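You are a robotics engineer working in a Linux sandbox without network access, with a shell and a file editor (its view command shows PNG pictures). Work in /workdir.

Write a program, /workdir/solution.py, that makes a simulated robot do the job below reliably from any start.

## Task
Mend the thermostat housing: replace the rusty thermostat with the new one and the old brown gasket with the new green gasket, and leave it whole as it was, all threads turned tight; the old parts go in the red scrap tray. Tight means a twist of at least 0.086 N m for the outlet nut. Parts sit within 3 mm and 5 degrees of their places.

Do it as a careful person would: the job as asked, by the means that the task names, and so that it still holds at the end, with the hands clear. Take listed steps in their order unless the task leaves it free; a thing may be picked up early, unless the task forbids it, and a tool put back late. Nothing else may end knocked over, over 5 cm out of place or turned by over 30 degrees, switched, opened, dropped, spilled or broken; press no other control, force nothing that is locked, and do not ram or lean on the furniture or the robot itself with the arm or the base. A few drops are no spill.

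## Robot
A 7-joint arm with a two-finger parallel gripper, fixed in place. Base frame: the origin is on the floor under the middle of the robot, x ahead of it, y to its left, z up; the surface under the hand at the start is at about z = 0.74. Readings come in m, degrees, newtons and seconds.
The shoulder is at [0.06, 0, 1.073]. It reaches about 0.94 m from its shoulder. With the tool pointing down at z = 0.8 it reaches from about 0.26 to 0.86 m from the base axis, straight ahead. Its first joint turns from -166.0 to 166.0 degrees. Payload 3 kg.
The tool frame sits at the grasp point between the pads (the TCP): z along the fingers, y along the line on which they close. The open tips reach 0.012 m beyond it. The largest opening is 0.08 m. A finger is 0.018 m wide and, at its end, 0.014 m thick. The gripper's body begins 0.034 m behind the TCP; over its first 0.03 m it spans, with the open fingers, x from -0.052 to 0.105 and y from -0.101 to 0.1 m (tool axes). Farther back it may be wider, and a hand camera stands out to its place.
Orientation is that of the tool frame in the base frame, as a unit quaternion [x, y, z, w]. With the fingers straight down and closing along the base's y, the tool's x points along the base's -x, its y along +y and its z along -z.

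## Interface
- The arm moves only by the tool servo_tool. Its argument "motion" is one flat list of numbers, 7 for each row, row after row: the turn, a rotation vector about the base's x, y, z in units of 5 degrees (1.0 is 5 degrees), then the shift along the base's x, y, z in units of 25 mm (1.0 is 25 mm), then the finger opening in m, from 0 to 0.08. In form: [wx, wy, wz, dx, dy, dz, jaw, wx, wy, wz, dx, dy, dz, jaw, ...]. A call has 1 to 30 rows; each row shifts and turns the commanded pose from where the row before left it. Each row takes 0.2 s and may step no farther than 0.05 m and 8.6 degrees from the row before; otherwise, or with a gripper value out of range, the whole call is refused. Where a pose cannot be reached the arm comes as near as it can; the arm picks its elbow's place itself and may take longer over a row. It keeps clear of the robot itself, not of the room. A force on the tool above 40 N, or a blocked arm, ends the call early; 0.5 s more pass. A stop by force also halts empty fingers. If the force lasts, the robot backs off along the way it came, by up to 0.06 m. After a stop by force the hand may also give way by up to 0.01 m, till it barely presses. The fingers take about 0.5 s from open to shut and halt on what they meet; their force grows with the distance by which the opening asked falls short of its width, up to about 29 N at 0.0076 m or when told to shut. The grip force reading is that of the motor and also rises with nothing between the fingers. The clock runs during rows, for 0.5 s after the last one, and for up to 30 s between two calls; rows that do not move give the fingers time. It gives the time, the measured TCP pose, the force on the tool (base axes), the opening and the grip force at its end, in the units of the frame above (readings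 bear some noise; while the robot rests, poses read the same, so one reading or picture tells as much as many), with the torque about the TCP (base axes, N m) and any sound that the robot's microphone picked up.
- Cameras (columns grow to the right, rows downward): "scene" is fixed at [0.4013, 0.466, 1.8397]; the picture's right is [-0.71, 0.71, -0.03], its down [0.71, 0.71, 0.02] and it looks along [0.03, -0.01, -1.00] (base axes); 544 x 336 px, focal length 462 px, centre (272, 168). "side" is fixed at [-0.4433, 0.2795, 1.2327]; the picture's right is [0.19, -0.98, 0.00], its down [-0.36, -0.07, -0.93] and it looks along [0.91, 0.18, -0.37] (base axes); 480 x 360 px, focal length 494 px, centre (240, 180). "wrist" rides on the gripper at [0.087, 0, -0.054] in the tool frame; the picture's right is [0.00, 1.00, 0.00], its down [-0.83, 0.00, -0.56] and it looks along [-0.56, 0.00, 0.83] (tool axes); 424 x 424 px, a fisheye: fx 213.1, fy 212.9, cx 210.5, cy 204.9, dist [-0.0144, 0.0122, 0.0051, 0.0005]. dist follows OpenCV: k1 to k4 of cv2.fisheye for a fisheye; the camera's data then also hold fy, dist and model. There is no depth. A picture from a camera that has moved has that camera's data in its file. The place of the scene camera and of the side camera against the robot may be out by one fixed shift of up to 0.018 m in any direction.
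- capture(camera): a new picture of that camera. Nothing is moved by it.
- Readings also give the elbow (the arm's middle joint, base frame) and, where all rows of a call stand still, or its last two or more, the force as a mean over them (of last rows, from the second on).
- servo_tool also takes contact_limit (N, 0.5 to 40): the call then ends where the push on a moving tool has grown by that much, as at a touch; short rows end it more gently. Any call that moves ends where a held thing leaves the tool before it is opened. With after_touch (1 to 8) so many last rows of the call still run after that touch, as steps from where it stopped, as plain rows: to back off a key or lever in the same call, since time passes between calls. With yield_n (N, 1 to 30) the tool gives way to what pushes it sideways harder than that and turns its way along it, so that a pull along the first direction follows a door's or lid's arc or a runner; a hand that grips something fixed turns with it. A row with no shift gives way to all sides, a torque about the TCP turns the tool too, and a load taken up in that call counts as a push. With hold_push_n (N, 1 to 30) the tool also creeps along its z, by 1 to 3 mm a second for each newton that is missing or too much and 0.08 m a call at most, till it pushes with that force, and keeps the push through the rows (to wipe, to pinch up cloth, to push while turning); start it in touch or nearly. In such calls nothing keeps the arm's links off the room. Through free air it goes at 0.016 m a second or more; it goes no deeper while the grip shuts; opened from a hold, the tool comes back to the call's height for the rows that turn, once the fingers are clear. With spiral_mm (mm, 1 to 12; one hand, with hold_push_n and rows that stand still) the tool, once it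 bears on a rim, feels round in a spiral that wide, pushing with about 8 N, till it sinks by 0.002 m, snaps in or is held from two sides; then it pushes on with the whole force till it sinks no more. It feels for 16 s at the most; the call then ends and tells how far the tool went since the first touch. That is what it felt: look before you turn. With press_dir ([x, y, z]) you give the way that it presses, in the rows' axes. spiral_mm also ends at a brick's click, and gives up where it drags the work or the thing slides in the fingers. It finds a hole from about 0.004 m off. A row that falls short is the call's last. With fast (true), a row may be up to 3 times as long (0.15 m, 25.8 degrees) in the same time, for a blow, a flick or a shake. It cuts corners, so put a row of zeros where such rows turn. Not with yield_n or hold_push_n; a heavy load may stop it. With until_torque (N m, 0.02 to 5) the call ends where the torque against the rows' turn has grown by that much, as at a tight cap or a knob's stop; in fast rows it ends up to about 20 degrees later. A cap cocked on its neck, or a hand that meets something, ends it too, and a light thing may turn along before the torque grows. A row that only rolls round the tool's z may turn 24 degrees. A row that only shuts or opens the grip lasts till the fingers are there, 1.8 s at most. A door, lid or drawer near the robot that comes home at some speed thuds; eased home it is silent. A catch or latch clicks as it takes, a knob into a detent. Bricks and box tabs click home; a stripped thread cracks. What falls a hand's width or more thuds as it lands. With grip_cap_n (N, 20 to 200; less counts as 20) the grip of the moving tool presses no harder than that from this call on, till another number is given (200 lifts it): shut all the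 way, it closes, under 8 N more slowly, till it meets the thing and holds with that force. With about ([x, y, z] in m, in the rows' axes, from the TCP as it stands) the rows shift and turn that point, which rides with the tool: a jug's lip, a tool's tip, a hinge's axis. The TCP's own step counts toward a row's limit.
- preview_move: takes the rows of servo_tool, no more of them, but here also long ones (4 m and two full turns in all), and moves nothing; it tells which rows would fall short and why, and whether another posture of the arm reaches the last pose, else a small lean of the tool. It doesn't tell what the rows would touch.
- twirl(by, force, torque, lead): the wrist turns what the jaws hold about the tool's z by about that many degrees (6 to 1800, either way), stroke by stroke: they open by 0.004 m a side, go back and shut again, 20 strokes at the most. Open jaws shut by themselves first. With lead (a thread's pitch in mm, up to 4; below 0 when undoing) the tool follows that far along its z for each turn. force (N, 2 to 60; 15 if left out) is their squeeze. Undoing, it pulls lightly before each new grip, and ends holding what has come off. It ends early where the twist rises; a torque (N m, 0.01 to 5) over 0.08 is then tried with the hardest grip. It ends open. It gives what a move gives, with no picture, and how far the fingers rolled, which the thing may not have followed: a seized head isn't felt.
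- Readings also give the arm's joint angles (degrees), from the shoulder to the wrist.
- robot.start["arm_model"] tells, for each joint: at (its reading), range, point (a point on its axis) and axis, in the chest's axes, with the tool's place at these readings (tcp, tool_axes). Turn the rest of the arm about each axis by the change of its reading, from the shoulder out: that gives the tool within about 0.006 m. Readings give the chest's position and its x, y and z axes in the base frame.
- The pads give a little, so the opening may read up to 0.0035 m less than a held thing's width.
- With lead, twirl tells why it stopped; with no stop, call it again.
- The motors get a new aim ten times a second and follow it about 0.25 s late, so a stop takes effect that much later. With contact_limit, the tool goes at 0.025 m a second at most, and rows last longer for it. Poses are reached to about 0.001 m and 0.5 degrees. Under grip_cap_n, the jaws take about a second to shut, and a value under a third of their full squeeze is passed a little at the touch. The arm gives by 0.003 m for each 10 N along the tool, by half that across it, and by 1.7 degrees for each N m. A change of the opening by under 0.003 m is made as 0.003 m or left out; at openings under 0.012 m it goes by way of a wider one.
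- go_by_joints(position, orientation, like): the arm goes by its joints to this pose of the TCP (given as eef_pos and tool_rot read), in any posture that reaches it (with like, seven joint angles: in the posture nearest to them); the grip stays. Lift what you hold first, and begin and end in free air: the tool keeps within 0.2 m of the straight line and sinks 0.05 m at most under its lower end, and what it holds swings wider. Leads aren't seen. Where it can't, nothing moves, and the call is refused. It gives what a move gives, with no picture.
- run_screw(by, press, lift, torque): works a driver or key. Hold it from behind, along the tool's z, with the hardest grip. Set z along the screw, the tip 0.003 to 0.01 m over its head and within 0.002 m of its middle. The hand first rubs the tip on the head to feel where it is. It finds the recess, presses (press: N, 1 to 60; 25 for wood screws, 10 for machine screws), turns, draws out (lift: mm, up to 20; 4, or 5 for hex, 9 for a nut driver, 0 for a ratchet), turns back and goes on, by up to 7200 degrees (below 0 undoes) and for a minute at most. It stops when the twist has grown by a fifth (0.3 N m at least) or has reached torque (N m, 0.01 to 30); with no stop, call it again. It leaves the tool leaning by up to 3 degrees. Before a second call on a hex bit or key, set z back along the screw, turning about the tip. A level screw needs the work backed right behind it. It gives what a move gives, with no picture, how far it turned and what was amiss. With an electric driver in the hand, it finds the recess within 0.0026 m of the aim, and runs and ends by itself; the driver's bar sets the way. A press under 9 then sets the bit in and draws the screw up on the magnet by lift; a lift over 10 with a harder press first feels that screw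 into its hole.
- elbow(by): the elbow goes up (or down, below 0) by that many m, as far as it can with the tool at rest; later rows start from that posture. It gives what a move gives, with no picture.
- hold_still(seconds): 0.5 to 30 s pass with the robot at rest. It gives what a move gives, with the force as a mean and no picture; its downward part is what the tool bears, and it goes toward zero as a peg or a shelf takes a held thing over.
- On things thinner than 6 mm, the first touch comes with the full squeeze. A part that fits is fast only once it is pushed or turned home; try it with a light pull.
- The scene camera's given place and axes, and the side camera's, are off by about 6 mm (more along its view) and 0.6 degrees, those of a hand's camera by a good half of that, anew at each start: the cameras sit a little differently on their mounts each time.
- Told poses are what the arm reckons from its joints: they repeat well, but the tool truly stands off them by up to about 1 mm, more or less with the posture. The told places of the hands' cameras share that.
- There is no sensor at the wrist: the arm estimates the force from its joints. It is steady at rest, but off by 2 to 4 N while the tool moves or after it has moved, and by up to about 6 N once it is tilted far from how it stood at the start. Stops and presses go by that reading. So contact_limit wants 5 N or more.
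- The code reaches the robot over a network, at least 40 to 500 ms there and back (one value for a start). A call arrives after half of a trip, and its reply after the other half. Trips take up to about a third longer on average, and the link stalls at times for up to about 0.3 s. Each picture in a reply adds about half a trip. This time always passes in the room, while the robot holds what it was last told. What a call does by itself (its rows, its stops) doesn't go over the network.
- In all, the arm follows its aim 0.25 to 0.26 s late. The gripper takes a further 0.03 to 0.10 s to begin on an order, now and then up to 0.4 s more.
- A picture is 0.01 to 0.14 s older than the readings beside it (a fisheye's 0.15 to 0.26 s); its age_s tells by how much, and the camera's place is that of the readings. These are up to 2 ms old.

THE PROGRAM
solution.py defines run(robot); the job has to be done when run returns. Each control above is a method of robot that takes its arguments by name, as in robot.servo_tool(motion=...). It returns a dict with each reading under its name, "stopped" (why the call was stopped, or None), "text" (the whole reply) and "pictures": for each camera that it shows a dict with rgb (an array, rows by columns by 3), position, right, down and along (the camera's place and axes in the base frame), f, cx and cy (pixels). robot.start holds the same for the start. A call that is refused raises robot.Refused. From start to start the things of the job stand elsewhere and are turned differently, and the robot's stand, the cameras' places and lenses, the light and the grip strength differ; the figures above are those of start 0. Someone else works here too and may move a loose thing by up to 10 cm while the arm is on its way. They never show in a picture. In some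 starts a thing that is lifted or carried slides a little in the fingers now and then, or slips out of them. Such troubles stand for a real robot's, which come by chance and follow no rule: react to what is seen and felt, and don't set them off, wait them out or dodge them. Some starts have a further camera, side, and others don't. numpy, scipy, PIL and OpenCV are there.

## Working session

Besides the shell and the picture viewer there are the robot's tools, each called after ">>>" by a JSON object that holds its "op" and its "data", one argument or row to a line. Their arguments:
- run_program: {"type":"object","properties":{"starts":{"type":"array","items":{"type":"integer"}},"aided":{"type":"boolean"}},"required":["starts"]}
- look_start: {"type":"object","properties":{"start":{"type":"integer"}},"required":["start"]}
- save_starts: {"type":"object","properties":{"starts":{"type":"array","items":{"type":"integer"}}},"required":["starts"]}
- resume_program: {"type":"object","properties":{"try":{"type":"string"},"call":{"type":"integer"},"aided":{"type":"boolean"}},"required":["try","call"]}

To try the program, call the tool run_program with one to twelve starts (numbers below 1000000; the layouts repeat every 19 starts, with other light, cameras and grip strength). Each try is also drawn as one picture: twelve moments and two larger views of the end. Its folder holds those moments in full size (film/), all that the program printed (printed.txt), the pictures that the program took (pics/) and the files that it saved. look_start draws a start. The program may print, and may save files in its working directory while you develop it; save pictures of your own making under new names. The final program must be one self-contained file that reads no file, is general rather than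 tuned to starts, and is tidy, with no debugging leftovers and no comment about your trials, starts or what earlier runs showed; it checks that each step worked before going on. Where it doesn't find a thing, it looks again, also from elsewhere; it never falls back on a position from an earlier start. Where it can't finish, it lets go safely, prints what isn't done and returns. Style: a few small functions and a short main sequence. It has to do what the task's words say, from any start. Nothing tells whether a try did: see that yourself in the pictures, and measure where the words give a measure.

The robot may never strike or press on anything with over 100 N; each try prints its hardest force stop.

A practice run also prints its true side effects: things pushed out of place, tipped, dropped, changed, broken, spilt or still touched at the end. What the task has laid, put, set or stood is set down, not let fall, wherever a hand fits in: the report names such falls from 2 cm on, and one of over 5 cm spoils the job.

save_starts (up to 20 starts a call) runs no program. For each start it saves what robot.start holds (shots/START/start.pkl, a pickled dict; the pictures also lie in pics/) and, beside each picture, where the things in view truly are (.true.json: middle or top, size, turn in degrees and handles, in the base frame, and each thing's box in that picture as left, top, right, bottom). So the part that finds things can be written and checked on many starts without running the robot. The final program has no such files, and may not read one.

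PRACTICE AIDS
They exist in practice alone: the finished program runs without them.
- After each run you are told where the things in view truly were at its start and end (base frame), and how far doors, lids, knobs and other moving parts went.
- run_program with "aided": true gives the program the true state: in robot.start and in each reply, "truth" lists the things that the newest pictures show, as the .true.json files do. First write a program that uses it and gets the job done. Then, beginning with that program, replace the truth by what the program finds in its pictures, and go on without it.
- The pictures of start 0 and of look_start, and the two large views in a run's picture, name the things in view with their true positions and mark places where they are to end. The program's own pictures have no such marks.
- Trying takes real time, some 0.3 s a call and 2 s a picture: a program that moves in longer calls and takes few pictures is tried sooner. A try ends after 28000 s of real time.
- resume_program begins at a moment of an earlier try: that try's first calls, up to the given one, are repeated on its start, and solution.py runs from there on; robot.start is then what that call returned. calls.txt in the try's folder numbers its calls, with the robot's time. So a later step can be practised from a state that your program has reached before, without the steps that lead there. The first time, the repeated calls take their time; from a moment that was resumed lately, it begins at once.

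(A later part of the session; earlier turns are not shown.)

```bash
cd /workdir; cat src/b_vision.py; cat src/c_shapes.py
```

```text
# ---------------------------------------------------------------- pictures

class View:
    """A picture with its camera. Colours are held as shares of the table's colour."""

    def __init__(self, picture, mount=np.zeros(6), hand=None, gap=0.0):
        rgb = picture['rgb'].astype(np.float32)
        self.colour = rgb / table_colour(rgb)
        self.told = np.eye(4)
        self.told[:3, :3] = Rot.from_matrix(np.c_[picture['right'], picture['down'], picture['along']]).as_matrix()
        self.told[:3, 3] = picture['position']
        self.focal = np.array([picture['f'], picture.get('fy', picture['f'])])
        self.centre = np.array([picture['cx'], picture['cy']])
        self.dist = np.array(picture['dist'], float) if picture.get('model') == 'fisheye' else None
        self.pose = self.mounted(mount)
        self.hand, self.gap = hand, gap
        self.fingers = [] if hand is None else fingers(hand, gap, FINGER_SHADOW)
        red, green, blue = np.moveaxis(cv2.GaussianBlur(self.colour, (0, 0), 1.0), 2, 0)
        light = (red + green + blue) / 3 + 0.01
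        self.tones = light, (blue - red) / light, (green - red) / light
        grid = np.dstack(np.meshgrid(np.arange(light.shape[1]), np.arange(light.shape[0])))
        self.open = self.shows(grid) & ~self.covered(self.fingers)

    def mounted(self, mount):
        return self.told @ nudged(np.eye(4), mount)

    def pixels(self, points):
        """Where points given in the camera's frame show in the picture."""
        if self.dist is None:
            return self.centre + self.focal * points[:, :2] / np.maximum(points[:, 2:], 1e-6)
        radius = np.maximum(np.hypot(points[:, 0], points[:, 1]), 1e-12)
        angle = np.minimum(np.arctan2(radius, points[:, 2]), 1.6)
        bent = angle * np.polyval([*self.dist[::-1], 1.0], angle ** 2)
        return self.centre + self.focal * points[:, :2] * (bent / radius)[:, None]

    def project(self, points):
        return self.pixels(apply(inverse(self.pose), points))

    def on_level(self, pixel, height):
        """The point at that height which shows at this pixel."""
        flat = (np.asarray(pixel, float) - self.centre) / self.focal
        if self.dist is not None:
            flat = cv2.fisheye.undistortPoints(flat[None, None], np.eye(3), self.dist)[0, 0]
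        ray = self.pose[:3, :3] @ [*flat, 1.0]
        return self.pose[:3, 3] + ray * (height - self.pose[2, 3]) / min(ray[2], -1e-3)

    def shows(self, pixels):
        """Whether pixels lie in the picture, inside the lens's circle and clear of the hand's body."""
        inside = ((pixels > 3) & (pixels < np.array(self.colour.shape[1::-1]) - 4)).all(axis=-1)
        if self.dist is None:
            return inside
        across, down = np.moveaxis(pixels - self.centre, -1, 0)
        return inside & (np.hypot(across, down) < 218) & (down < 146 - across ** 2 / 900)

    def blocked(self, points, screens):
        """For each point, the share of the way from the camera at which one of the placed solids is first met."""
        first = np.full(len(points), np.inf)
        for body, pose in screens:
            local = inverse(pose)
            first = np.minimum(first, body.entry(apply(local, self.pose[:3, 3]), apply(local, points)))
        return first

    def covered(self, screens):
        """The pixels that show these placed solids, and a narrow border round them."""
        mask = np.zeros(self.colour.shape[:2], np.uint8)
        for body, pose in screens:
            rim, _ = body.rim(apply(inverse(pose), self.pose[:3, 3]), 0.02)
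            cv2.fillPoly(mask, [np.rint(self.project(apply(pose, rim))).astype(np.int32)], 1)
        return cv2.dilate(mask, np.ones((5, 5))) > 0

    def sample(self, pixels):
        spots = pixels.reshape(-1, 2).T[::-1]
        layers = [ndimage.map_coordinates(self.colour[..., i], spots, order=1, mode='nearest') for i in range(3)]
        return np.stack(layers, axis=-1).reshape(*pixels.shape[:-1], 3)

    def mask(self, test):
        """The pixels whose brightness, blueness and greenness (both against red) pass the test."""
        return test(*self.tones) & self.open


def table_colour(rgb):
    """The colour of the lit table, whose tint is the commonest among the bright and faintly warm ones."""
    pixels = cv2.blur(rgb, (5, 5))[::3, ::3].reshape(-1, 3) + 1
    tint = np.log(pixels[:, [0, 2]] / pixels[:, 1:2])
    near = (pixels.sum(axis=1) > 180) & (np.abs(tint[:, 0]) < 0.2) & (np.abs(tint[:, 1] + 0.22) < 0.25)
    if near.sum() < 100:
        return np.percentile(pixels, 75, axis=0)
    for _ in range(3):
        off = np.linalg.norm(tint - np.median(tint[near], axis=0), axis=1)
        near &= off <= np.percentile(off[near], 70)
    return np.percentile(pixels[near], 70, axis=0)


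class Outline:
    """Solids whose common outline shows as a step in `shade`, a mix of red, green and blue that is higher inside.

    Solids without a shade show no useful edge; they only hide others.
    """

    def __init__(self, shade, *solids):
        self.shade, self.solids = shade, solids


def edge_points(view, shape, to_camera, screens):
    """Points on a shape's outlines: in its frame, in the picture, their outward normals and shades.

    Only those that show are given; the last value counts the hidden ones too.
    """
    eye = inverse(to_camera)[:3, 3]
    found = []
    for outline in shape:
        if outline.shade is None:
            continue
        for solid in outline.solids:
            rim, way = solid.rim(eye, 2.5 / view.focal[0])
            keep = np.ones(len(rim), bool)
            for other in shape:
                for body in other.solids:
                    if body is not solid:
                        keep &= body.entry(eye, rim) > (9 if other is outline else 0.99)
            found.append(np.c_[rim, way, np.tile(outline.shade, (len(rim), 1))][keep])
    points, ways, shades = np.hsplit(np.vstack(found), 3)
    seen = apply(to_camera, points)
    pixels = view.pixels(seen)
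    way = unit(view.pixels(apply(to_camera, points + 1e-5 * ways)) - pixels)
    shown = view.shows(pixels) & (view.blocked(apply(view.pose, seen), screens) > 0.97)
    return points[shown], pixels[shown], np.c_[way[:, 1], -way[:, 0]][shown], shades[shown], len(shown)


def find_edges(view, pixels, normals, shades, reach):
    """How far outward of each pixel the step in shade lies, and how far that finding can be trusted (0 to 1)."""
    offsets = np.arange(-reach - 3, reach + 3.1, 0.5)
    line = (view.sample(pixels[:, None] + offsets[:, None] * normals[:, None]) * shades[:, None]).sum(axis=2)
    slope = -7 * ndimage.gaussian_filter1d(line, 1.6, axis=1, order=1)[:, 5:-5]
    offsets = offsets[5:-5]
    peak = np.zeros(slope.shape, bool)
    peak[:, 1:-1] = (slope[:, 1:-1] >= slope[:, :-2]) & (slope[:, 1:-1] > slope[:, 2:])
    most = np.where(peak, slope * np.exp(-0.5 * (offsets / reach) ** 2), -9).argmax(axis=1).clip(1, len(offsets) - 2)
    rows = np.arange(len(most))
    left, top, right = slope[rows, most - 1], slope[rows, most], slope[rows, most + 1]
    fine = (0.25 * (left - right) / np.minimum(left - 2 * top + right, -1e-9)).clip(-0.25, 0.25)
    return offsets[most] + fine, np.where(peak[rows, most], (top - 0.08) / 0.2, 0).clip(0, 1)


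def fit_edges(sights, spread, reaches=(8, 5, 3, 2, 2)):
    """Find the numbers that lay shapes on their edges in pictures.

    A sight is (view, shape, function from the numbers to the shape's pose in the camera, screens).
    `spread` tells how far from zero each number is likely to be. Returns the numbers and the match:
    the share of the visible outline that lies on an edge.
    """
    spread = np.asarray(spread, float)
    free = np.flatnonzero(spread)
    numbers = np.zeros(len(spread))
    for reach in reaches:
        marks, trust, whole = [], [], 0
        for view, shape, place, screens in sights:
            points, pixels, normals, shades, count = edge_points(view, shape, place(numbers), screens)
            offset, sure = find_edges(view, pixels, normals, shades, reach)
            marks.append((view, place, points, pixels + offset[:, None] * normals, normals))
            trust.extend(sure)
            whole += count

        def misses(trial):
            return np.concatenate([((view.pixels(apply(place(trial), points)) - edges) * normals).sum(axis=1)
                                   for view, place, points, edges, normals in marks])

        miss = misses(numbers)
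        slopes = 1e3 * np.stack([misses(numbers + 1e-3 * np.diag(spread)[i]) - miss for i in free], axis=1)
        step = np.zeros(len(free))
        for width in np.geomspace(reach, max(reach / 4, 0.8), 5):
            weight = trust / (1 + ((miss + slopes @ step) / width) ** 2) ** 2 / max(reach / 2, 1) ** 2
            step = -np.linalg.solve(slopes.T @ (slopes * weight[:, None]) + np.eye(len(free)),
                                    slopes.T @ (weight * miss) + numbers[free] / spread[free])
        numbers[free] += step * spread[free]
    return numbers, (trust * np.exp(-0.5 * (miss + slopes @ step) ** 2)).sum() / max(len(miss) + 3, 0.6 * whole)


def track(shape, pose, views, spread, screens=(), reaches=(8, 5, 3, 2, 2), axes=None):
    """Move a pose onto the shape's edges in the views, by about `spread` (mm along and degrees about the axes).

    Returns the match and the new pose.
    """
    axes = frame(pose[:3, 3]) if axes is None else axes
    local = inverse(axes) @ pose
    sights = [(view, shape, lambda by, seen=inverse(view.pose) @ axes: seen @ nudged(np.eye(4), by) @ local,
               [*view.fingers, *screens]) for view in views]
    by, match = fit_edges(sights, np.multiply(spread, [MM, MM, MM, 1, 1, 1]), reaches)
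    return match, axes @ nudged(np.eye(4), by) @ local


def best(matches):
    return max(matches, key=lambda entry: entry[0])


def colour_share(view, colour, pose, solids, holes=()):
    """How much of the solids in that pose, less their holes, the view shows in this colour."""
    whole, gaps = [view.covered([(solid, pose) for solid in group]) for group in (solids, holes)]
    area = whole & ~gaps & view.open
    return (view.mask(colour) & area).sum() / (area.sum() + 20)


def coloured(thing, pose, views):
    """From 0 to 1: whether the thing's colour shows in some view where the thing would be in that pose."""
    return min(max(colour_share(view, thing.colour, pose, thing.bulk, thing.holes) for view in views) / 0.3, 1)


def blobs(thing, view, level, screens):
    """The middles of patches that could be the thing by colour and size: clear of known things, whole, or dark only."""
    mask = cv2.morphologyEx(view.mask(thing.colour).astype(np.uint8), cv2.MORPH_CLOSE, np.ones((3, 3)))
    found = []
    for pixels in (mask * ~view.covered(screens), mask, mask * (view.tones[0] < 0.25)):
        _, _, stats, middles = cv2.connectedComponentsWithStats(pixels)
        for (_, _, width, height, area), middle in zip(stats[1:], middles[1:]):
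            size = thing.radius * view.focal[0] / np.linalg.norm(view.on_level(middle, level) - view.pose[:3, 3])
            fits = area > max(0.12 * size ** 2, 5) and 0.5 * size < max(width, height) < 5 * size
            if fits and all(np.linalg.norm(middle - other) > 0.3 * size for other in found):
                found.append(middle)
    return found


def guesses(thing, view, pixel, level, yaw=0.0):
    """For each way in which the thing can lie on that level, the pose near the pixel that suits the picture best."""
    centre = view.on_level(pixel, level + thing.middle[2])
    size = thing.radius * view.focal[0] / np.linalg.norm(centre - view.pose[:3, 3])
    blur = max(0.05 * size, 1.0)
    smooth = cv2.GaussianBlur(view.colour, (0, 0), blur)
    slopes = -3 * blur * np.stack([np.gradient(smooth, axis=1), np.gradient(smooth, axis=0)], axis=-1)
    steps = np.arange(-0.6 * size, 0.6 * size, 1.3 * blur)
    shifts = np.dstack(np.meshgrid(steps, steps)).reshape(-1, 2)
    for poses in thing.lies:
        top = (0.0, None)
        for turned in poses:
            pose = frame(yaw=yaw) @ turned
            height = level + apply(pose, thing.middle)[2]
            pose[:3, 3] += view.on_level(pixel, height) - apply(pose, thing.middle)
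            _, pixels, normals, shades, _ = edge_points(view, thing.marks, inverse(view.pose) @ pose, view.fingers)
            some = slice(None, None, len(pixels) // 60 + 1)
            spots = np.rint(pixels[some, None] + shifts).astype(int).clip(0, np.array(smooth.shape[1::-1]) - 1)
            steps_up = np.einsum('psca,pc,pa->ps', slopes[spots[..., 1], spots[..., 0]], shades[some], normals[some])
            score = steps_up.clip(0, 0.5).sum(axis=0) / (len(spots) + 5)
            if score.max() > top[0]:
                pose[:3, 3] += view.on_level(pixel + shifts[score.argmax()], height) - apply(pose, thing.middle)
                top = (score.max(), pose)
        if top[0] > 0.1:
            yield top[1]


def askew(points, signs, views, masks, centre, reach):
    """Poses within reach of the centre, turned any way, that lay points on the views' masks (sign 1) or beside them."""
    random = np.random.default_rng(0)
    depths = [ndimage.distance_transform_edt(~mask) - ndimage.distance_transform_edt(mask) for mask in masks]
    turns, spots = Rot.random(8000, random), centre + random.uniform(-1, 1, (8000, 3)) * reach
    for scale in np.geomspace(1, 0.04, 40):
        turns = Rot.concatenate([turns, Rot.from_rotvec(random.normal(0, 0.4 * scale, spots.shape)) * turns])
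        spots = np.vstack([spots, spots + random.normal(0, 0.02 * scale, spots.shape)])
        laid = (points @ turns.inv().as_matrix() + spots[:, None]).reshape(-1, 3)
        misses = [ndimage.map_coordinates(depth, view.project(laid).T[::-1], order=0, cval=99)
                  for view, depth in zip(views, depths)]
        costs = (np.reshape(misses, (len(views), 2, -1, len(points))) * signs).clip(0, 3 + 20 * scale).sum(axis=(0, 3))
        keep = costs.argmin(axis=0) * costs.shape[1] + np.arange(costs.shape[1])
        keep = keep[costs.min(axis=0).argsort()[:int(0.87 * len(keep))]]
        turns, spots = turns[keep], spots[keep]
    return [nudged(np.eye(4), np.r_[spot, turn]) for spot, turn in zip(spots, turns.as_rotvec(degrees=True))]


# ---------------------------------------------------------------- the things
# Sizes are in mm. A thing's frame has its origin in the middle of its underside and z up when it stands as it
# should. On the housing x points away from the gasket's tab and y along the line through the studs.

DARK, BROWN, GREY = np.array([-0.7, -0.7, -0.7]), np.array([-2.6, 1.2, -0.6]), np.array([-4.5, -0.3, 3.7])
GREEN, BLUE, RED = np.array([-2.5, 2.5, 0.0]), np.array([-2.0, 0.0, 2.0]), np.array([2.0, -2.0, 0.0])
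BLACK = np.array([-0.2, -0.2, -2.4])  # stands out from the blue plate too
STUD_Y, STUD_TOP, FLANGE_TOP = 52, 94, 70
LEANS = 20  # degrees of tilt up to which a thing counts as standing


class Thing:
    """What a thing looks like, the room it takes, and the ways it can lie, each as (pitch, spins, yaws).

    It looks the same when turned by `period`. It counts as found where its `marks`, the clearest of its outlines,
    match better than `sure`. Its colour does not show in its `holes`.
    """

    def __init__(self, name, shape, colour, ways, bulk=None, period=180, sure=0.55, marks=None, holes=()):
        self.name, self.shape, self.colour, self.period, self.sure = name, shape, colour, period, sure
        self.marks, self.holes = marks or shape, holes
        self.bulk = bulk or [solid for outline in shape for solid in outline.solids if solid.planes is not None]
        self.points = np.vstack([solid.points for solid in self.bulk])
        self.middle = (self.points.min(axis=0) + self.points.max(axis=0)) / 2
        self.radius = np.abs(self.points - self.middle).max()
        self.lies = [[self.resting(frame(yaw=yaw, pitch=pitch, spin=spin), 0.0) for yaw in yaws for spin in spins]
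                     for pitch, spins, yaws in ways]

    def foot(self, pose):
        """The height of the thing's lowest point."""
        return apply(pose, self.points)[:, 2].min()

    def resting(self, pose, level):
        return raised(pose, level - self.foot(pose))


def flange(low, high):
    return Solid(lathe((36, low), (36, high)), *[lathe((12, low), (12, high), at=(0, y)) for y in (STUD_Y, -STUD_Y)])


def pipe(radius, length, height, yaw):
    return Solid(apply(frame((0, 0, height * MM), yaw, 90), lathe((radius, 0), (radius, length), sides=12)))


def gasket(name, shade, colour):
    holes = [Solid(lathe((24.6, 2)))] + [Solid(lathe((4.6, 2), at=(0, y))) for y in (STUD_Y, -STUD_Y)]
    sheet = Outline(shade, flange(1, 2.6), Solid(box((-57, -30), (-8.7, 8.7), (1, 2.6))),
                    Solid(box((-57, -54.3), (-8.7, 8.7), (0, 17.5))))
    return Thing(name, [sheet, *[Outline(-shade, hole) for hole in holes]], colour,
                 [(0, [0], range(0, 360, 8)), (-170.5, [0], range(0, 360, 8))], period=360, sure=0.45, holes=holes)


def stencil(thing):
    """Points in the plane of a gasket's sheet, with signs: 1 for those on it and -1 for those just beside it."""
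    grid = box(range(-52, 46, 7), range(-70, 71, 7), [1.8])
    out = np.maximum(np.min([solid.distance(grid) for solid in thing.bulk], axis=0), 0.0246 - np.hypot(*grid[:, :2].T))
    keep = (out < 0) | (out > 0.003) & (out < 0.012)
    return grid[keep], -np.sign(out[keep])


def thermostat(name, new):
    ring = Solid(lathe((25.8, 26.8), (26.8, 27.8), (26.8, 29.7), (25.8, 30.7)))
    cage = Solid(lathe((6, 0), (13, 4), (17, 26), sides=12))
    valve = Solid(lathe((17.3, 30.8), (16, 34.4)))
    bridge = [Solid(box((s * 22, s * 20.5), (-6, 6), [31]), box((s * 9.5, s * 8), (-6, 6), [51])) for s in (1, -1)]
    bridge.append(Solid(box((-9.5, 9.5), (-6, 6), (49.5, 51))))
    ways = [(0, [0], [0]), (61, [0], range(0, 360, 15)), (135, [0], range(0, 360, 15))]
    if new:
        marks = [Outline(DARK, ring), Outline(-BLUE, valve), Outline(None, cage)]
        return Thing(name, [*marks, Outline(0.8 * BLUE, *bridge)], is_brass_or_steel, ways, sure=0.6, marks=marks)
    shape = [Outline(BROWN, ring), Outline(None, cage, Solid(lathe((14, 31), (6, 50), sides=12)))]
    return Thing(name, shape, is_brown, ways, [ring, cage, *bridge])


def nut(name):
    body = Outline(BLACK, Solid(lathe((8.3, 0), (8.3, 1.6), sides=24)), Solid(lathe((7.4, 0), (7.4, 11.8), sides=6)))
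    return Thing(name, [body], lambda light, blue, green: (light < 0.24) & (np.abs(blue) < 0.6),
                 [(0, [0], range(0, 60, 12)), (100, [30], range(0, 360, 15)), (180, [0], range(0, 60, 12))], period=60)


def is_brown(light, blue, green):
    return (light < 0.48) & (green > -0.7) & (blue + green < -0.2)


def is_green(light, blue, green):
    return (green > 0.4) & (green > blue)


def is_grey(light, blue, green):
    return (light < 0.85) & (light > 0.25) & (blue > 0.05) & (blue < 0.4) & (np.abs(green) < 0.15)


def is_brass_or_steel(light, blue, green):
    return ((light < 0.45) | (blue < -0.3) | (blue > 0.05)) & (blue < 0.4) & (np.abs(green) < 0.45)


def is_brass(light, blue, green):
    return (blue < -0.6) & (green > 0.4 * blue)


def is_table(light, blue, green):
    return (light > 0.4) & (blue < 0.04) & (blue > -0.17) & (np.abs(green + 0.04) < 0.09)


PLATE = Solid(box((-59.2, 59.2), (-84, 84), (0, 6.9)))
BOLTS = [Solid(lathe((8, 6.9), (8, 7.7), (6, 12.5), at=(x, y), sides=20)) for x in (46.9, -46.9) for y in (71.8, -71.8)]
CASTING = [flange(7, 14), Solid(lathe((31, 14), (31, 60), sides=16)), flange(60, FLANGE_TOP), pipe(16, 80, 38, 0),
           pipe(7, 58, 36, -135), pipe(8, 62, 36, 135),
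           *[Solid(lathe((4, FLANGE_TOP), (4, STUD_TOP), at=(0, y), sides=12)) for y in (STUD_Y, -STUD_Y)]]
HOUSING = Thing('housing', [Outline(BLUE, PLATE), *[Outline(-BLUE, bolt) for bolt in BOLTS], Outline(None, *CASTING)],
                lambda light, blue, green: (blue > 0.55) & (blue > green + 0.3), [(0, [0], range(0, 180, 8))])
OUTLET = Thing('water outlet',
               [Outline(GREY, flange(0, 10.2), Solid(lathe((26.3, 10), (26.3, 24), (17, 34.4))),
                        Solid(lathe((17, 34), (17, 70))), Solid(lathe((17, 64.3), (18.5, 70), (17, 74)))),
                Outline(DARK, Solid(lathe((13.2, 74.1))))],
               is_grey, [(0, [0], range(0, 180, 8)), (106, [-25, 0, 25], range(0, 360, 10))], sure=0.45)
GASKETS = OLD_GASKET, NEW_GASKET = gasket('old gasket', BROWN, is_brown), gasket('new gasket', GREEN, is_green)
OLD_THERMOSTAT, NEW_THERMOSTAT = thermostat('rusty thermostat', False), thermostat('new thermostat', True)
NUTS = {1: nut('left nut'), -1: nut('right nut')}
TRAY_CORNERS = [lathe((9.5, 0), (11.7, 28.3), at=(x, y), sides=16) for x in (68, -68) for y in (98, -98)]
TRAY = Thing('scrap tray', [Outline(RED, Solid(*TRAY_CORNERS))],
             lambda light, blue, green: (green < -0.9) & (blue < -0.9), [(0, [0], range(0, 180, 8))],
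             [Solid(box((-80, 80), (-110, 110), (0, 4)))]
             + [Solid(box((s * 74, s * 80), (-110, 110), (0, 30))) for s in (1, -1)]
             + [Solid(box((-80, 80), (s * 104, s * 110), (0, 30))) for s in (1, -1)])
REST = Thing('thermostat rest',
             [Outline(-BLUE, Solid(box((-35, 35), (-35, 35), (0, 32)))), Outline(DARK, Solid(lathe((20, 32.1))))],
             lambda light, blue, green: (blue < -0.3) & (green > -0.45), [(0, [0], range(0, 90, 8))])
LEAFLET_STAND = Solid(box((0, 193), (-210, 210), [0]), box([135], (-210, 210), [265]))
LEAFLET = Thing('leaflet', [Outline(None, LEAFLET_STAND)], None, [])

SEATS = {OLD_THERMOSTAT: frame((0, 0, 0.040), 90), NEW_THERMOSTAT: frame((0, 0, 0.040), 90),
         OLD_GASKET: frame((0, 0, 0.070)), NEW_GASKET: frame((0, 0, 0.070)), OUTLET: frame((0, 0, 0.073)),
         **{part: frame((0, side * STUD_Y * MM, 0.083)) for side, part in NUTS.items()}}
TWINS = {OLD_GASKET: [NEW_GASKET], NEW_GASKET: [OLD_GASKET], OLD_THERMOSTAT: [NEW_THERMOSTAT],
         NEW_THERMOSTAT: [OLD_THERMOSTAT], **{NUTS[side]: [NUTS[-side], OUTLET] for side in NUTS}}
LOOK_ALIKES = {NEW_THERMOSTAT: [frame(yaw=spin) for spin in range(0, 180, 20)],
               **dict.fromkeys(GASKETS, [frame((0, 0, flip * 3.6 * MM), yaw, flip * 180)
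                                         for flip in (0, 1) for yaw in (0, 180)])}
SEATED_OUTLET = Outline(None, *[Solid(apply(SEATS[OUTLET], body.points)) for body in OUTLET.bulk])
ASSEMBLY = Thing('housing', [*HOUSING.shape, SEATED_OUTLET], HOUSING.colour, [(0, [0], range(0, 360, 8))], [PLATE])

# The hand in the tool's frame; a finger's y counts from the face of its pad.
PAD = [Outline(DARK, Solid(box((-10, 10), (0.1, 8.7), (-4.5, 8.3))))]
FINGER = [Solid(box((-9, 9), (0, 14), (-7, 12))),
          Solid(box((-10, 10), (7, 15), [-5]), box((-10, 10), (17, 28), (-24, -35)))]
FINGER_SHADOW = [Solid(box((-11, 11), (-1, 15), (-6, 10))), FINGER[1]]
HAND = [Solid(box((-18, 18), (-101, 101), [-34]), box((-32, 32), (-104, 104), (-50, -110))),
        Solid(box((-53, -20), (-35, 35), (-44, -100))),
        Solid(box([105], (-23, 23), [-41]), box([69], (-23, 23), [-65]),
              box((83, 120), (-23, 23), [-85]), box([119], (-23, 23), [-61])),
        Solid(box((20, 90), (-20, 20), (-72, -110))),
        Solid(lathe((55, -110), (65, -280), sides=12))]
```

```bash
cd /workdir; cat src/a_geom.py src/d_arm.py; cat dev/hook.py dev/drop.py dev/lg.sh dev/res.sh dev/ed.py
```

```text
"""Mend the thermostat housing: swap its thermostat and gasket, scrap the old ones and tighten the outlet's nuts.

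Things are found by laying their outlines on the edges in the hand camera's pictures. `run`, at the end of the file,
goes through STEPS and repeats each of them until a look shows that its work is done.
"""
import contextlib
import itertools

import cv2
import numpy as np
from scipy import ndimage
from scipy.spatial import ConvexHull, cKDTree
from scipy.spatial.transform import Rotation as Rot

MM = 0.001
UP = np.array([0.0, 0.0, 1.0])


# ---------------------------------------------------------------- geometry

def frame(xyz=(0, 0, 0), yaw=0.0, pitch=0.0, spin=0.0):
    """A pose (4 x 4): turned by yaw about z, by pitch about the new y and by spin about the new z."""
    pose = np.eye(4)
    pose[:3, :3] = Rot.from_euler('ZYZ', [yaw, pitch, spin], degrees=True).as_matrix()
    pose[:3, 3] = xyz
    return pose


def nudged(pose, by):
    """The pose shifted by by[:3] and turned about its own origin by by[3:] (degrees), in outer axes."""
    out = pose.copy()
    out[:3, :3] = cv2.Rodrigues(np.radians(by[3:6]))[0] @ pose[:3, :3]
    out[:3, 3] += by[:3]
    return out


def moved(pose, shift):
    out = pose.copy()
    out[:3, 3] += shift
    return out


def raised(pose, height):
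    return moved(pose, height * UP)


def inverse(pose):
    out = np.eye(4)
    out[:3, :3], out[:3, 3] = pose[:3, :3].T, -pose[:3, 3] @ pose[:3, :3]
    return out


def apply(pose, points):
    return np.asarray(points) @ pose[:3, :3].T + pose[:3, 3]


def unit(vectors):
    return vectors / np.maximum(np.linalg.norm(vectors, axis=-1, keepdims=True), 1e-12)


def bearing(vector):
    return np.degrees(np.arctan2(vector[1], vector[0]))


def heading(degrees):
    return np.array([np.cos(np.radians(degrees)), np.sin(np.radians(degrees)), 0.0])


def wrap(angle, period=360.0):
    return (angle + period / 2) % period - period / 2


def tilt(pose):
    return np.degrees(np.arccos(np.clip(pose[2, 2], -1, 1)))


def apart(one, other):
    """The distance between the origins of two poses."""
    return np.linalg.norm(one[:3, 3] - other[:3, 3])


def lathe(*profile, at=(0, 0), sides=32):
    """Points on circles, each given as (radius, height) in mm."""
    turn = np.arange(sides) * 2 * np.pi / sides
    return MM * np.vstack([np.c_[at[0] + r * np.cos(turn), at[1] + r * np.sin(turn), np.full(sides, z)]
                           for r, z in profile])


def box(xs, ys, zs):
    return MM * np.array([(x, y, z) for x in xs for y in ys for z in zs], float)


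class Solid:
    """A convex body, given by points that span it."""

    def __init__(self, *points):
        self.points = np.vstack(points)
        flat = np.linalg.matrix_rank(self.points - self.points[0], tol=1e-7) < 3
        self.planes = None if flat else np.unique(ConvexHull(self.points).equations.round(6), axis=0)
        self.middle = (self.points.min(axis=0) + self.points.max(axis=0)) / 2
        self.radius = np.linalg.norm(self.points - self.middle, axis=1).max()

    def distance(self, points):
        """How far outside the body each point lies (a lower bound near its corners)."""
        return (points @ self.planes[:, :3].T + self.planes[:, 3]).max(axis=1)

    def entry(self, eye, points):
        """Where the ray from the eye through each point enters the body, as a share of the way to that point."""
        if self.planes is None:
            return np.full(len(points), np.inf)
        start = self.planes[:, :3] @ eye + self.planes[:, 3] + 0.05 * MM
        slope = (points - eye) @ self.planes[:, :3].T
        where = -start / np.where(np.abs(slope) < 1e-12, 1e-12, slope)
        enter = np.where(slope < 0, where, 0).max(axis=1)
        return np.where(enter < np.where(slope >= 0, where, np.inf).min(axis=1), enter, np.inf)

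    def rim(self, eye, spacing):
        """Points round the body's outline as seen from the eye, and the way it runs at each."""
        look = unit(self.middle - eye)
        across = unit(np.cross(look, np.eye(3)[np.abs(look).argmin()]))
        rays = self.points - eye
        flat = np.c_[rays @ across, rays @ np.cross(look, across)] / np.maximum(rays @ look, 1e-4)[:, None]
        corners = self.points[cv2.convexHull(flat.astype(np.float32), returnPoints=False)[:, 0]]
        sides = np.roll(corners, -1, axis=0) - corners
        sights = unit(corners - eye)
        ends = np.r_[0, np.cumsum(np.linalg.norm(np.roll(sights, -1, axis=0) - sights, axis=1))]
        count = max(int(ends[-1] / spacing), 8)
        marks = (np.arange(count) + 0.5) * ends[-1] / count
        side = np.searchsorted(ends, marks) - 1
        points = corners[side] + sides[side] * ((marks - ends[side]) / np.diff(ends)[side])[:, None]
        return points, unit(sides[side])


# ---------------------------------------------------------------- the arm

BEND, BEND_BACK = 9, -28  # the wrist's least bend in degrees: as a rule, and where nothing else will do


class Mishap(Exception):
    """A step went wrong in a way that another try may mend."""


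class FellShort(Mishap):
    def __init__(self):
        super().__init__('the arm fell short of its goal')


class Stuck(Exception):
    """The job cannot be finished."""


def hand_at(xyz, yaw, pitch=0.0):
    """The tool's pose with the fingers down. At yaw 0 they close along y; pitch lifts the camera's side."""
    return frame(xyz, yaw, 180 + pitch)


def fingers(hand, gap, solids):
    return [(solid, hand @ frame(yaw=yaw) @ frame((0, gap / 2, 0))) for yaw in (0, 180) for solid in solids]


class Arm:
    """Moves the tool to poses, and keeps track of the commanded pose and of the grip."""

    def __init__(self, robot):
        self.robot, self.read = robot, robot.start
        self.shoulder = np.add(robot.start['chest position'], robot.start['arm_model']['point'][1])
        self.aim, self.jaw, self.held_width = self.pose, 0.08, 0.0

    @property
    def pose(self):
        pose = frame(self.read['eef_pos'])
        pose[:3, :3] = Rot.from_quat(self.read['tool_rot']).as_matrix()
        return pose

    @property
    def gap(self):
        return self.read['finger_gap']

    def twist(self, hand):
        """The hand's yaw against the line from the shoulder, counted the way the last joint turns."""
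        return wrap(bearing(hand[:3, 1]) - 90 - bearing(hand[:3, 3] - self.shoulder) - 30) + 30

    def posture(self, hand):
        """For a pose of the hand: the distance from shoulder to wrist, and the wrist's bend in degrees."""
        flange = hand[:3, 3] - 0.207 * hand[:3, 2] - self.shoulder
        along = flange @ hand[:3, 2]
        across = np.sqrt(flange @ flange - along ** 2) - 0.088
        stretch = np.hypot(across, along)
        forearm = np.arccos(min((0.0476 + stretch ** 2) / (0.7856 * stretch), 1))
        return stretch, np.degrees(np.arctan2(across, along) - forearm) - 12.1

    def strain(self, hand, least_bend=BEND):
        """The cost of a pose: small unless the arm nears its full stretch, a straight wrist or the end of its twist."""
        (stretch, bend), twist = self.posture(hand), self.twist(hand)
        if not (0.22 < stretch < 0.707 and bend > least_bend and -112 < twist < 192 and np.hypot(*hand[:2, 3]) > 0.3):
            return np.inf
        return 0.008 * max(22 - bend, 0) + 5 * max(stretch - 0.69, 0) + 2e-4 * abs(twist - 30)

    def between(self, start, goal, step, turn):
        """Poses from start to goal, about a step and a turn apart and kept off the robot's body."""
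        yaws = [self.twist(hand) + bearing(hand[:3, 3] - self.shoulder) for hand in (start, goal)]
        first, last = [Rot.from_matrix((frame(yaw=-yaw) @ hand)[:3, :3]) for yaw, hand in zip(yaws, (start, goal))]
        lean = (last * first.inv()).as_rotvec(degrees=True)
        count = max(apart(start, goal) / step, np.linalg.norm(lean + (yaws[1] - yaws[0]) * UP) / turn, 0.5)
        nearest = min(0.42, np.hypot(*start[:2, 3]), np.hypot(*goal[:2, 3]))
        poses = [start]
        for share in np.linspace(0, 1, int(np.ceil(count)) + 1)[1:]:
            pose = frame(start[:3, 3] + share * (goal - start)[:3, 3], yaws[0] + share * (yaws[1] - yaws[0]))
            pose[:3, :3] = pose[:3, :3] @ (Rot.from_rotvec(share * lean, degrees=True) * first).as_matrix()
            poses.append(moved(pose, max(nearest - np.hypot(*pose[:2, 3]), 0) * heading(bearing(pose[:3, 3]))))
        return poses

    def within_reach(self, hand):
        """The pose, drawn toward the robot as far as the arm's length asks."""
        return moved(hand, -1.2 * max(self.posture(hand)[0] - 0.709, 0) * heading(bearing(hand[:3, 3])))

    def row(self, start, goal, share=1.0):
        turn = Rot.from_matrix(goal[:3, :3] @ start[:3, :3].T).as_rotvec(degrees=True)
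        return [*(share * turn / 5), *(share * (goal - start)[:3, 3] / 0.025), self.jaw]

    def rows(self, goal=None, jaw=None, step=0.03, turn=7.5):
        """The rows that lead on from the commanded pose to the goal."""
        self.jaw = self.jaw if jaw is None else jaw
        poses = self.between(self.aim, self.aim if goal is None else goal, step, turn)
        self.aim = poses[-1]
        return [self.row(start, end) for start, end in zip(poses, poses[1:])]

    def run(self, rows, **options):
        """Run rows. Returns whether they ended at a touch; any other stop, or a lost part, is a mishap."""
        for first in range(0, len(rows), 30):
            motion = [float(number) for row in rows[first:first + 30] for number in row]
            self.read = self.robot.servo_tool(motion=motion, **options)
            short = 'out of reach' in self.read['text']
            if short or self.read['stopped']:
                self.aim = self.pose
                break
        self.check_grip()
        if self.read['stopped'] and 'contact_limit' not in options:
            raise Mishap(self.read['stopped'])
        if short:
            raise FellShort
        return bool(self.read['stopped'])

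    def check_grip(self):
        if self.gap < self.held_width / 2:
            self.held_width = 0.0
            raise Mishap('the part slipped out of the fingers')

    def move(self, goal=None, jaw=None, **pace):
        self.run(self.rows(goal, jaw, **pace))

    def touch(self, goal, step=0.0015):
        """Go slowly toward the goal. Returns whether something was met on the way."""
        return self.run(self.rows(goal, step=step), contact_limit=6)

    def correction(self):
        """A row that takes up most of the gap between the measured and the wanted pose."""
        if apart(self.pose, self.aim) > 0.015:
            self.aim = self.pose
            raise FellShort
        return [self.row(self.pose, self.aim, 0.8)]

    def settle(self):
        """Bring the free hand exactly to the wanted pose."""
        for _ in range(4):
            error = np.array(self.row(self.pose, self.aim))
            if np.abs(error[:3]).max() * 5 < 0.25 and np.abs(error[3:6]).max() * 0.025 < 0.3 * MM:
                break
            self.run(self.correction())

    def swing(self, reach, height, like):
        """Go by the joints to so far out from the shoulder, in a posture like that. Returns whether there was a way."""
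        out = bearing(self.pose[:3, 3] - self.shoulder)
        hand = hand_at([*(self.shoulder + reach * heading(out))[:2], height], out)
        try:
            self.read = self.robot.go_by_joints(position=hand[:3, 3].tolist(), like=[float(angle) for angle in like],
                                                orientation=Rot.from_matrix(hand[:3, :3]).as_quat().tolist())
        except self.robot.Refused:
            return False
        self.aim = self.pose
        self.check_grip()
        return True

    def unwind(self, height):
        """If the shoulder or the wrist has turned over, rise to that height and take up the usual posture.

        While there is no way there, bring the first joint round bit by bit with the upper arm upright.
        """
        joints, out = self.read['joint angles'], bearing(self.pose[:3, 3] - self.shoulder)
        if abs(joints[2]) < 85 and abs(joints[4]) < 110 and joints[5] > 0:
            return
        for _ in range(20):
            if self.pose[2, 3] < height - 0.03:
                with contextlib.suppress(FellShort):
                    self.move(raised(self.aim, height - self.aim[2, 3]), step=0.02)
        for first in np.linspace(joints[0], out, 7):
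            if self.pose[2, 3] < height - 0.03 or self.swing(0.45, height, [out, -19, 0, 134, 0, 65, 0]):
                return
            self.swing(0.555, height, [first, 0, wrap(out - first), 115, 0, 65, 0])

    def release(self, opening):
        self.held_width = 0.0
        self.move(jaw=opening)

    def wait(self, seconds):
        self.read = self.robot.hold_still(seconds=seconds)
        self.check_grip()

    def picture(self):
        """A picture from the hand, taken once the arm has come to rest."""
        self.wait(0.5)
        return self.robot.capture(camera='wrist')['pictures']['wrist']


# ======== development hooks (not part of the final program)
import pickle as _pk, time as _t, traceback as _tb
_LOG = open('log.txt', 'w'); _S = dict(n=0, calls=0, depth=0, clock=0, truth=None, bench=None)
def _log(*a): print('%4d %6.1f' % (_S['calls'], _S['clock']), ' ' * _S['depth'], *a, file=_LOG, flush=True)
def _f(x):
    if isinstance(x, np.ndarray) and x.shape == (4, 4):
        t = tilt(x)
        return '<%.1f %.1f %.1f y%.1f t%.1f>' % (*(x[:3, 3] * 1000), bearing(x[:3, 0]), t)
    if isinstance(x, Thing): return x.name.replace(' ', '_')
    if isinstance(x, View): return 'v%d' % getattr(x, 'n', -1)
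    if isinstance(x, (float, np.floating)): return '%.4g' % x
    if isinstance(x, (list, tuple)): return '[' + ' '.join(_f(y) for y in x[:4]) + (' ..%d' % len(x) if len(x) > 4 else '') + ']'
    if isinstance(x, np.ndarray): return _f(list(x.ravel()))
    if isinstance(x, (str, int, bool, type(None), np.bool_)): return str(x)
    return ''
def _trace(owner, name, enter=True):
    fn = getattr(owner, name) if owner else globals()[name]
    def wrapped(*a, **k):
        args = ' '.join(_f(x) for x in a)
        if enter: _log('>', name, args)
        _S['depth'] += 1; t = _t.process_time()
        try: r = fn(*a, **k)
        except Exception as e:
            _S['depth'] -= 1; _log('!', name, type(e).__name__, e); raise
        _S['depth'] -= 1
        if r is not None or not enter: _log('=', name, '' if enter else args, '->', _f(r), '(%.1fs)' % (_t.process_time() - t))
        return r
    if owner: setattr(owner, name, wrapped)
    else: globals()[name] = wrapped
_look = Bench.look
def _look2(self, hand=None):
    v = _look(self, hand); v.n = _S['n']; _S['n'] += 1; _S['bench'] = self
    _pk.dump(dict(pictures={'wrist': _S['pic']}, reading={k: x for k, x in self.arm.read.items() if k != 'pictures'}, truth=_S['truth'] or [], mount=self.mount, table=self.table, call=_S['calls'], jaw=self.arm.jaw, width=self.arm.held_width,
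                  places={t.name: p for t, p in self.places.items()}, load=self.load and (self.load[0].name, self.load[2])), open('v%d.pkl' % v.n, 'wb'))
    _log('look', 'v%d' % v.n, _f(self.arm.pose), 'gap', self.arm.gap)
    return v
Bench.look = _look2
class _Robot:
    def __init__(s, r): s.r = r; s.start = r.start; s.Refused = r.Refused
    def __getattr__(s, name):
        def call(**k):
            r = getattr(s.r, name)(**k); _S['calls'] += 1; _S['clock'] = r.get('clock', _S['clock']); _S['truth'] = r.get('truth')
            if name == 'capture': _S['pic'] = list(r['pictures'].values())[0]
            odd = [l for l in r['text'].split('\n') if any(w in l for w in ('sound', 'short', 'reach', 'hear', 'limit'))]
            if r['stopped'] or odd: _log('  stop:', (r['stopped'] or '')[:70], r.get('eef_pos'), 'F', r.get('wrist_force'), 'gap', r.get('finger_gap'), *[l[:150] for l in odd if l not in (r['stopped'] or '')])
            elif k.get('fast') and 0.011 < r['finger_gap'] < 0.016: _log('.stroke.m', r['finger_gap'], r['moment'], r['grasp_force'], r['wrist_force'])
            elif 'wrist_force' in r and np.abs(r['wrist_force']).max() > 14: _log('  force:', r['eef_pos'], r['wrist_force'])
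            return r
        return call
for _n in ('sightings',): _trace(Bench, _n, False)
for _n in ('search', 'inspect'): _trace(Bench, _n)
for _n in ('find_housing', 'calibrate', 'survey', 'pick', 'put', 'lower', 'unscrew', 'start_thread', 'run_down', 'shed', 'recover', 'take_off_nut', 'take_off_outlet', 'scrap', 'withdraw', 'fit', 'fit_nut'):
    if _n in globals(): _trace(None, _n)
for _n in ('plan_pick', 'comes_off', 'strokes_up'):
    if _n in globals(): _trace(None, _n, False)
_ih = in_hand
_tr = track
def track(*a, **k):
    r = _tr(*a, **k); _S.setdefault('m', []).append(r[0]); return r
def in_hand(bench, *spread):
    g = bench.load[2]; _S['m'] = []; v = _ih(bench, *spread); d = bench.load[2] @ inverse(g)
    _log('in_hand match %.2f' % _S['m'][0], 'wide %.2f' % max(_S['m'][1:]) if len(_S['m']) > 1 else '', 'shift', (1000 * (bench.load[2] - g)[:3, 3]).round(1), 'turn', Rot.from_matrix(d[:3, :3]).as_rotvec(degrees=True).round(1))
    return v
_sb = stays_behind
def stays_behind(*a):
    r = _sb(*a); _log('stays_behind', a[2:], r, np.round(_S['m'][-2:], 2)); return r
_st = stroke
def stroke(bench, side, way, strokes, *more):
    a = bench.arm; e = (1000 * (a.pose - a.aim)[:3, 3]).round(1); r = _st(bench, side, way, strokes, *more)
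    _log('.stroke', strokes, r, 'e0', e, 'e1', (1000 * (a.pose - a.aim)[:3, 3]).round(1), 'gap', a.gap, 'F', a.read['wrist_force'], 'J7', a.read['joint angles'][6])
    return r
STEPS = [(s[0], globals()[s[1].__name__], *s[2:]) for s in STEPS]
_run = run
def run(robot):
    try: _run(_Robot(robot))
    except Exception: _log(_tb.format_exc()); print('CRASH', _tb.format_exc()[-300:])
    b = _S['bench']
    if b: _pk.dump(dict(bare=b.bare, corner=b.corner, mount=b.mount, places={t.name: p for t, p in b.places.items()}), open('bench.pkl', 'wb'))
    _log('end')


# ======== development only: let parts fall in mid-carry to exercise the recovery
_D = dict(rng=None, done=set(), now=False, p=0.5)
_travel0, _run0 = Bench.travel, Arm.run
def _travel1(self, goal):
    if _D['rng'] is None: _D['rng'] = np.random.default_rng(int(self.arm.robot.start['pictures']['wrist']['rgb'].sum()))
    key = self.load and (self.load[0], OLD_THERMOSTAT in self.places and self.seated(OLD_THERMOSTAT) or NEW_THERMOSTAT in self.places and not self.seated(NEW_THERMOSTAT))
    if key and key not in _D['done']:
        _D['done'].add(key); _D['now'] = _D['rng'].random() < _D['p']
    try: _travel0(self, goal)
    finally: _D['now'] = False
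def _run1(self, rows, **o):
    if not _D['now']: return _run0(self, rows, **o)
    k = int(_D['rng'].uniform(0.05, 0.95) * len(rows)); w = self.held_width
    rows = [list(r) for r in rows[:k + 2]] + [[0] * 7] * 2
    rows = rows[:k] + [r[:6] + [min(w + 0.014, 0.08)] for r in rows[k:]] + [[0] * 7] * 4
    self.held_width = 0.0; _run0(self, rows); self.aim = self.pose; _log('DROP', k, _f(self.pose))
    raise Mishap('dropped on purpose')
Bench.travel, Arm.run = _travel1, _run1
#!/bin/bash
# compact log: lg.sh RUN [from call] [lines] [width]
awk -v a=${2:-0} '$1>=a' /workdir/runs/$1/log.txt | grep -v -E "\.stroke|look v|> (inspect|lower|put)|comes_off -> False" | sed -e 's/   */ /g' -e 's/stopped in row/row/' -e 's/the force on the tool changed by as much as was/touch/' | cut -c1-${4:-190} | head -${3:-80}
#!/bin/bash
# usage: res.sh RUN:CALL:FIRST_STEP:LAST_STEP ...  -> solution.py that goes on from those calls with the bench as it was known
cd /workdir
python - "$@" > tmp/res_main.py <<'P'
import sys,pickle,glob,base64,zlib,numpy as np
sts=[]
for arg in sys.argv[1:]:
    run,call,a,b=arg.split(':'); call=int(call)
    vs=[pickle.load(open(f,'rb')) for f in glob.glob(f'runs/{run}/v*.pkl')]
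    v=max((v for v in vs if v['call']<=call),key=lambda v:v['call']); d=pickle.load(open(f'runs/{run}/bench.pkl','rb'))
    clock=float([l for l in open(f'runs/{run}/calls.txt') if l.startswith(f'{call} ')][0].split()[1])
    sts.append(dict(clock=clock,a=int(a),b=int(b),bare=np.packbits(d['bare']).tobytes(),n=len(d['bare']),corner=d['corner'].tolist(),mount=v['mount'].tolist(),table=float(v['table']),places={k:p.tolist() for k,p in v['places'].items()},jaw=float(v['jaw'])))
print(f'''

def restore(bench):
    st = _ST[0]
    things = {{t.name: t for t in [HOUSING, OUTLET, OLD_GASKET, NEW_GASKET, OLD_THERMOSTAT, NEW_THERMOSTAT, *NUTS.values(), TRAY, REST, LEAFLET]}}
    n = st['n']; bench.bare = np.unpackbits(np.frombuffer(st['bare'], np.uint8))[:n * n].reshape(n, n) > 0
    bench.corner, bench.mount, bench.table = np.array(st['corner']), np.array(st['mount']), st['table']
    bench.places = {{things[k]: np.array(p) for k, p in st['places'].items()}}; bench.arm.jaw = st['jaw']
    return True
import pickle, base64, zlib
_ST = pickle.loads(zlib.decompress(base64.b64decode({base64.b64encode(zlib.compress(pickle.dumps(sts)))!r})))
_init = Arm.__init__
def _init2(self, robot):
    if 'arm_model' not in robot.start: robot.start['arm_model'] = dict(point=[[0.06, 0, 0]] * 2)
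    _ST.sort(key=lambda st: abs(st['clock'] - robot.start['clock']))
    STEPS[:] = [('restore', restore)] + STEPS[_ST[0]['a']:_ST[0]['b']]
    _init(self, robot)
Arm.__init__ = _init2
''')
P
dev/build.sh tmp/res_main.py
def sub(f,a,b,n=1):
    f='/workdir/'+f
    s=open(f).read(); assert s.count(a)>=1,(f,a); open(f,'w').write(s.replace(a,b) if n==0 else s.replace(a,b,n))
def between(f,a,b,new):
    f='/workdir/'+f
    s=open(f).read(); i=s.index(a); j=s.index(b,i+1) if b else len(s); open(f,'w').write(s[:i]+new+s[j:])
A,B,C,D,E,F=['src/'+x for x in ('a_geom.py','b_vision.py','c_shapes.py','d_arm.py','e_bench.py','f_job.py')]
```

```bash
cd /workdir; grep -n -E "DROP|search|scrap|fit " runs/053_start79/log.txt | cut -c1-170 | head -40; cat tmp/o3.py
```

```text
18:  25   52.7   = sightings  scrap_tray [v1 v2 v3] -> [[0.9127 <381.3 720.2 740.0 y45.0 t0.0>] [0.8916 <381.3 720.1 740.0 y45.0 t0.0>] [0.8916 <381.3 720.1 740.0 y45.0 t
113: 128  270.9     DROP 2 <528.3 548.2 906.2 y-30.1 t168.9>
118: 131  275.2   > search  left_nut [0.5293 0.5476 0.8887]
128: 146  312.4   = search  -> <295.6 588.9 740.0 y-8.8 t0.0> (4.9s)
229: 257  535.3     DROP 3 <609.4 428.5 901.2 y-18.0 t165.3>
234: 260  539.4   > search  right_nut [0.608 0.4289 0.8833]
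244: 275  576.9   = search  -> <617.3 445.0 747.7 y40.7 t0.0> (7.6s)
290: 337  707.0  > scrap  old_gasket
291: 338  710.0   > inspect  scrap_tray <381.3 720.2 740.0 y45.0 t0.0> 0.15
294: 344  724.6    = sightings  scrap_tray [v36 v37] <381.3 720.2 740.0 y45.0 t0.0> 0.06 -> [[0.9058 <382.0 720.9 740.0 y45.0 t0.0>] [0.6367 <382.6 720.2 740.0 y45.0 t0.0
310: 377  790.8  > scrap  old_gasket
311: 378  792.4   > inspect  scrap_tray <382.0 720.9 740.0 y45.0 t0.0> 0.15
314: 384  801.6    = sightings  scrap_tray [v42 v43] <382.0 720.9 740.0 y45.0 t0.0> 0.06 -> [[0.8245 <382.0 721.4 740.0 y45.0 t0.0>] [0.7947 <382.0 721.4 740.0 y45.0 t0.0
321: 391  812.6  = scrap  -> True (1.8s)
322: 391  812.6  > scrap  rusty_thermostat
323: 392  815.4   > inspect  scrap_tray <382.0 721.4 740.0 y45.0 t0.0> 0.15
326: 398  824.7    = sightings  scrap_tray [v46 v47] <382.0 721.4 740.0 y45.0 t0.0> 0.06 -> [[0.9035 <381.5 721.5 740.0 y45.0 t0.0>] [0.8735 <381.5 721.5 740.0 y45.0 t0.0
340: 421  871.3     DROP 10 <504.1 599.5 886.2 y-115.8 t179.8>
343: 421  871.3  ! scrap Mishap dropped on purpose
345: 424  875.8   > search  rusty_thermostat [0.5037 0.5991 0.8368]
355: 439  911.5   = search  -> <436.7 469.7 778.5 y-15.0 t119.5> (6.8s)
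356: 439  911.5  > scrap  rusty_thermostat
357: 440  913.9   > inspect  scrap_tray <381.5 721.5 740.0 y45.0 t0.0> 0.15
360: 446  925.3    = sightings  scrap_tray [v56 v57] <381.5 721.5 740.0 y45.0 t0.0> 0.06 -> [[0.911 <382.0 721.3 740.0 y44.9 t0.0>] [0.5505 <371.8 731.5 740.0 y44.9 t0.0>
379: 485  999.4  > scrap  rusty_thermostat
380: 486 1000.8   > inspect  scrap_tray <382.0 721.3 740.0 y44.9 t0.0> 0.15
383: 492 1011.0    = sightings  scrap_tray [v64 v65] <382.0 721.3 740.0 y44.9 t0.0> 0.06 -> [[0.9321 <382.3 721.3 740.0 y45.0 t0.0>] [0.9021 <382.3 721.3 740.0 y45.0 t0.0
390: 499 1022.9  = scrap  -> True (1.5s)
391: 499 1022.9  > fit  new_thermostat
405: 518 1072.6   > search  new_thermostat [0.4885 0.4478 0.74]
450: 585 1268.3   = search  -> <515.3 588.7 797.0 y-157.5 t179.2> (53.2s)
458: 601 1306.2     DROP 11 <353.5 489.4 796.3 y-30.0 t162.0>
461: 601 1306.2  ! fit Mishap dropped on purpose
463: 604 1311.6   > search  new_thermostat [0.3709 0.4797 0.8094]
499: 655 1435.5   = search  -> <390.8 467.7 779.8 y-167.8 t124.3> (30.1s)
500: 655 1435.5  > fit  new_thermostat
516: 684 1487.4  > fit  new_thermostat
537: 723 1555.1  > fit  new_thermostat
550: 742 1588.1   > search  new_thermostat [0.2953 0.4641 0.7488]
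599: 814 1770.9   = search  -> <341.7 436.8 779.7 y177.5 t122.4> (40.6s)
import re,sys
from multiprocessing import Pool
exec(open('/workdir/dev/vt.py').read())
def cases():
    for r in sorted(glob.glob('runs/016_*'))[:7]:
        for l in open(r+'/log.txt'):
            m=re.search(r'sightings +(\w+) \[v(\d+) v(\d+)\] <[^>]*> 0.06 -> \[\[([\d.]+) <([-\d.]+) ([-\d.]+) ([-\d.]+)',l)
            if m and float(m[4])>0.5: yield r,m[1].replace('_',' '),int(m[2]),int(m[3]),float(m[4]),np.array([float(m[i]) for i in (5,6,7)])
def job(c):
    r,n,a,b,m0,p0=c
    vs=[load(f'{r}/v{i}.pkl') for i in (a,b)]; be=bench_of(vs[1]); t=THINGS[n]
    s=be.sightings(t,vs,be.places[t],0.06)
    if not s: return (r,n,a,m0,0,99)
    return (r,n,a,m0,s[0][0],np.linalg.norm(s[0][1][:3,3]*1000-p0))
with Pool(2) as pool: R=pool.map(job,list(cases()))
print(len(R),'inspections replayed; differing:')
for x in R:
    if x[5]>1.5 or x[4]<x[3]-0.07: print(x[0][5:],x[1],x[2],'was %.2f now %.2f off %.1f mm'%x[3:])
for r,v,p in (('35',51,(494.4,456.2,778.7,22.1,104.1)),('36',34,(468.3,572.1,778.7,15.9,104.2)),('37',45,(575.3,-66.1,782,-105.4,98.5)),('40',28,(428.9,605.8,776.6,164.5,107.5)),('41',37,(554.5,465.1,777.9,-49.1,91.9)),('43',34,(384.7,502.5,779.6,-62.1,100.4))):
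    vs=[load(f'runs/032_start{r}/v{i}.pkl') for i in (v-1,v)]; be=bench_of(vs[1]); s=be.sightings(OUTLET,vs,be.places[OUTLET],0.06)
    print(r,[('%.2f'%m,P(q)) for m,q in s[:2]])
```

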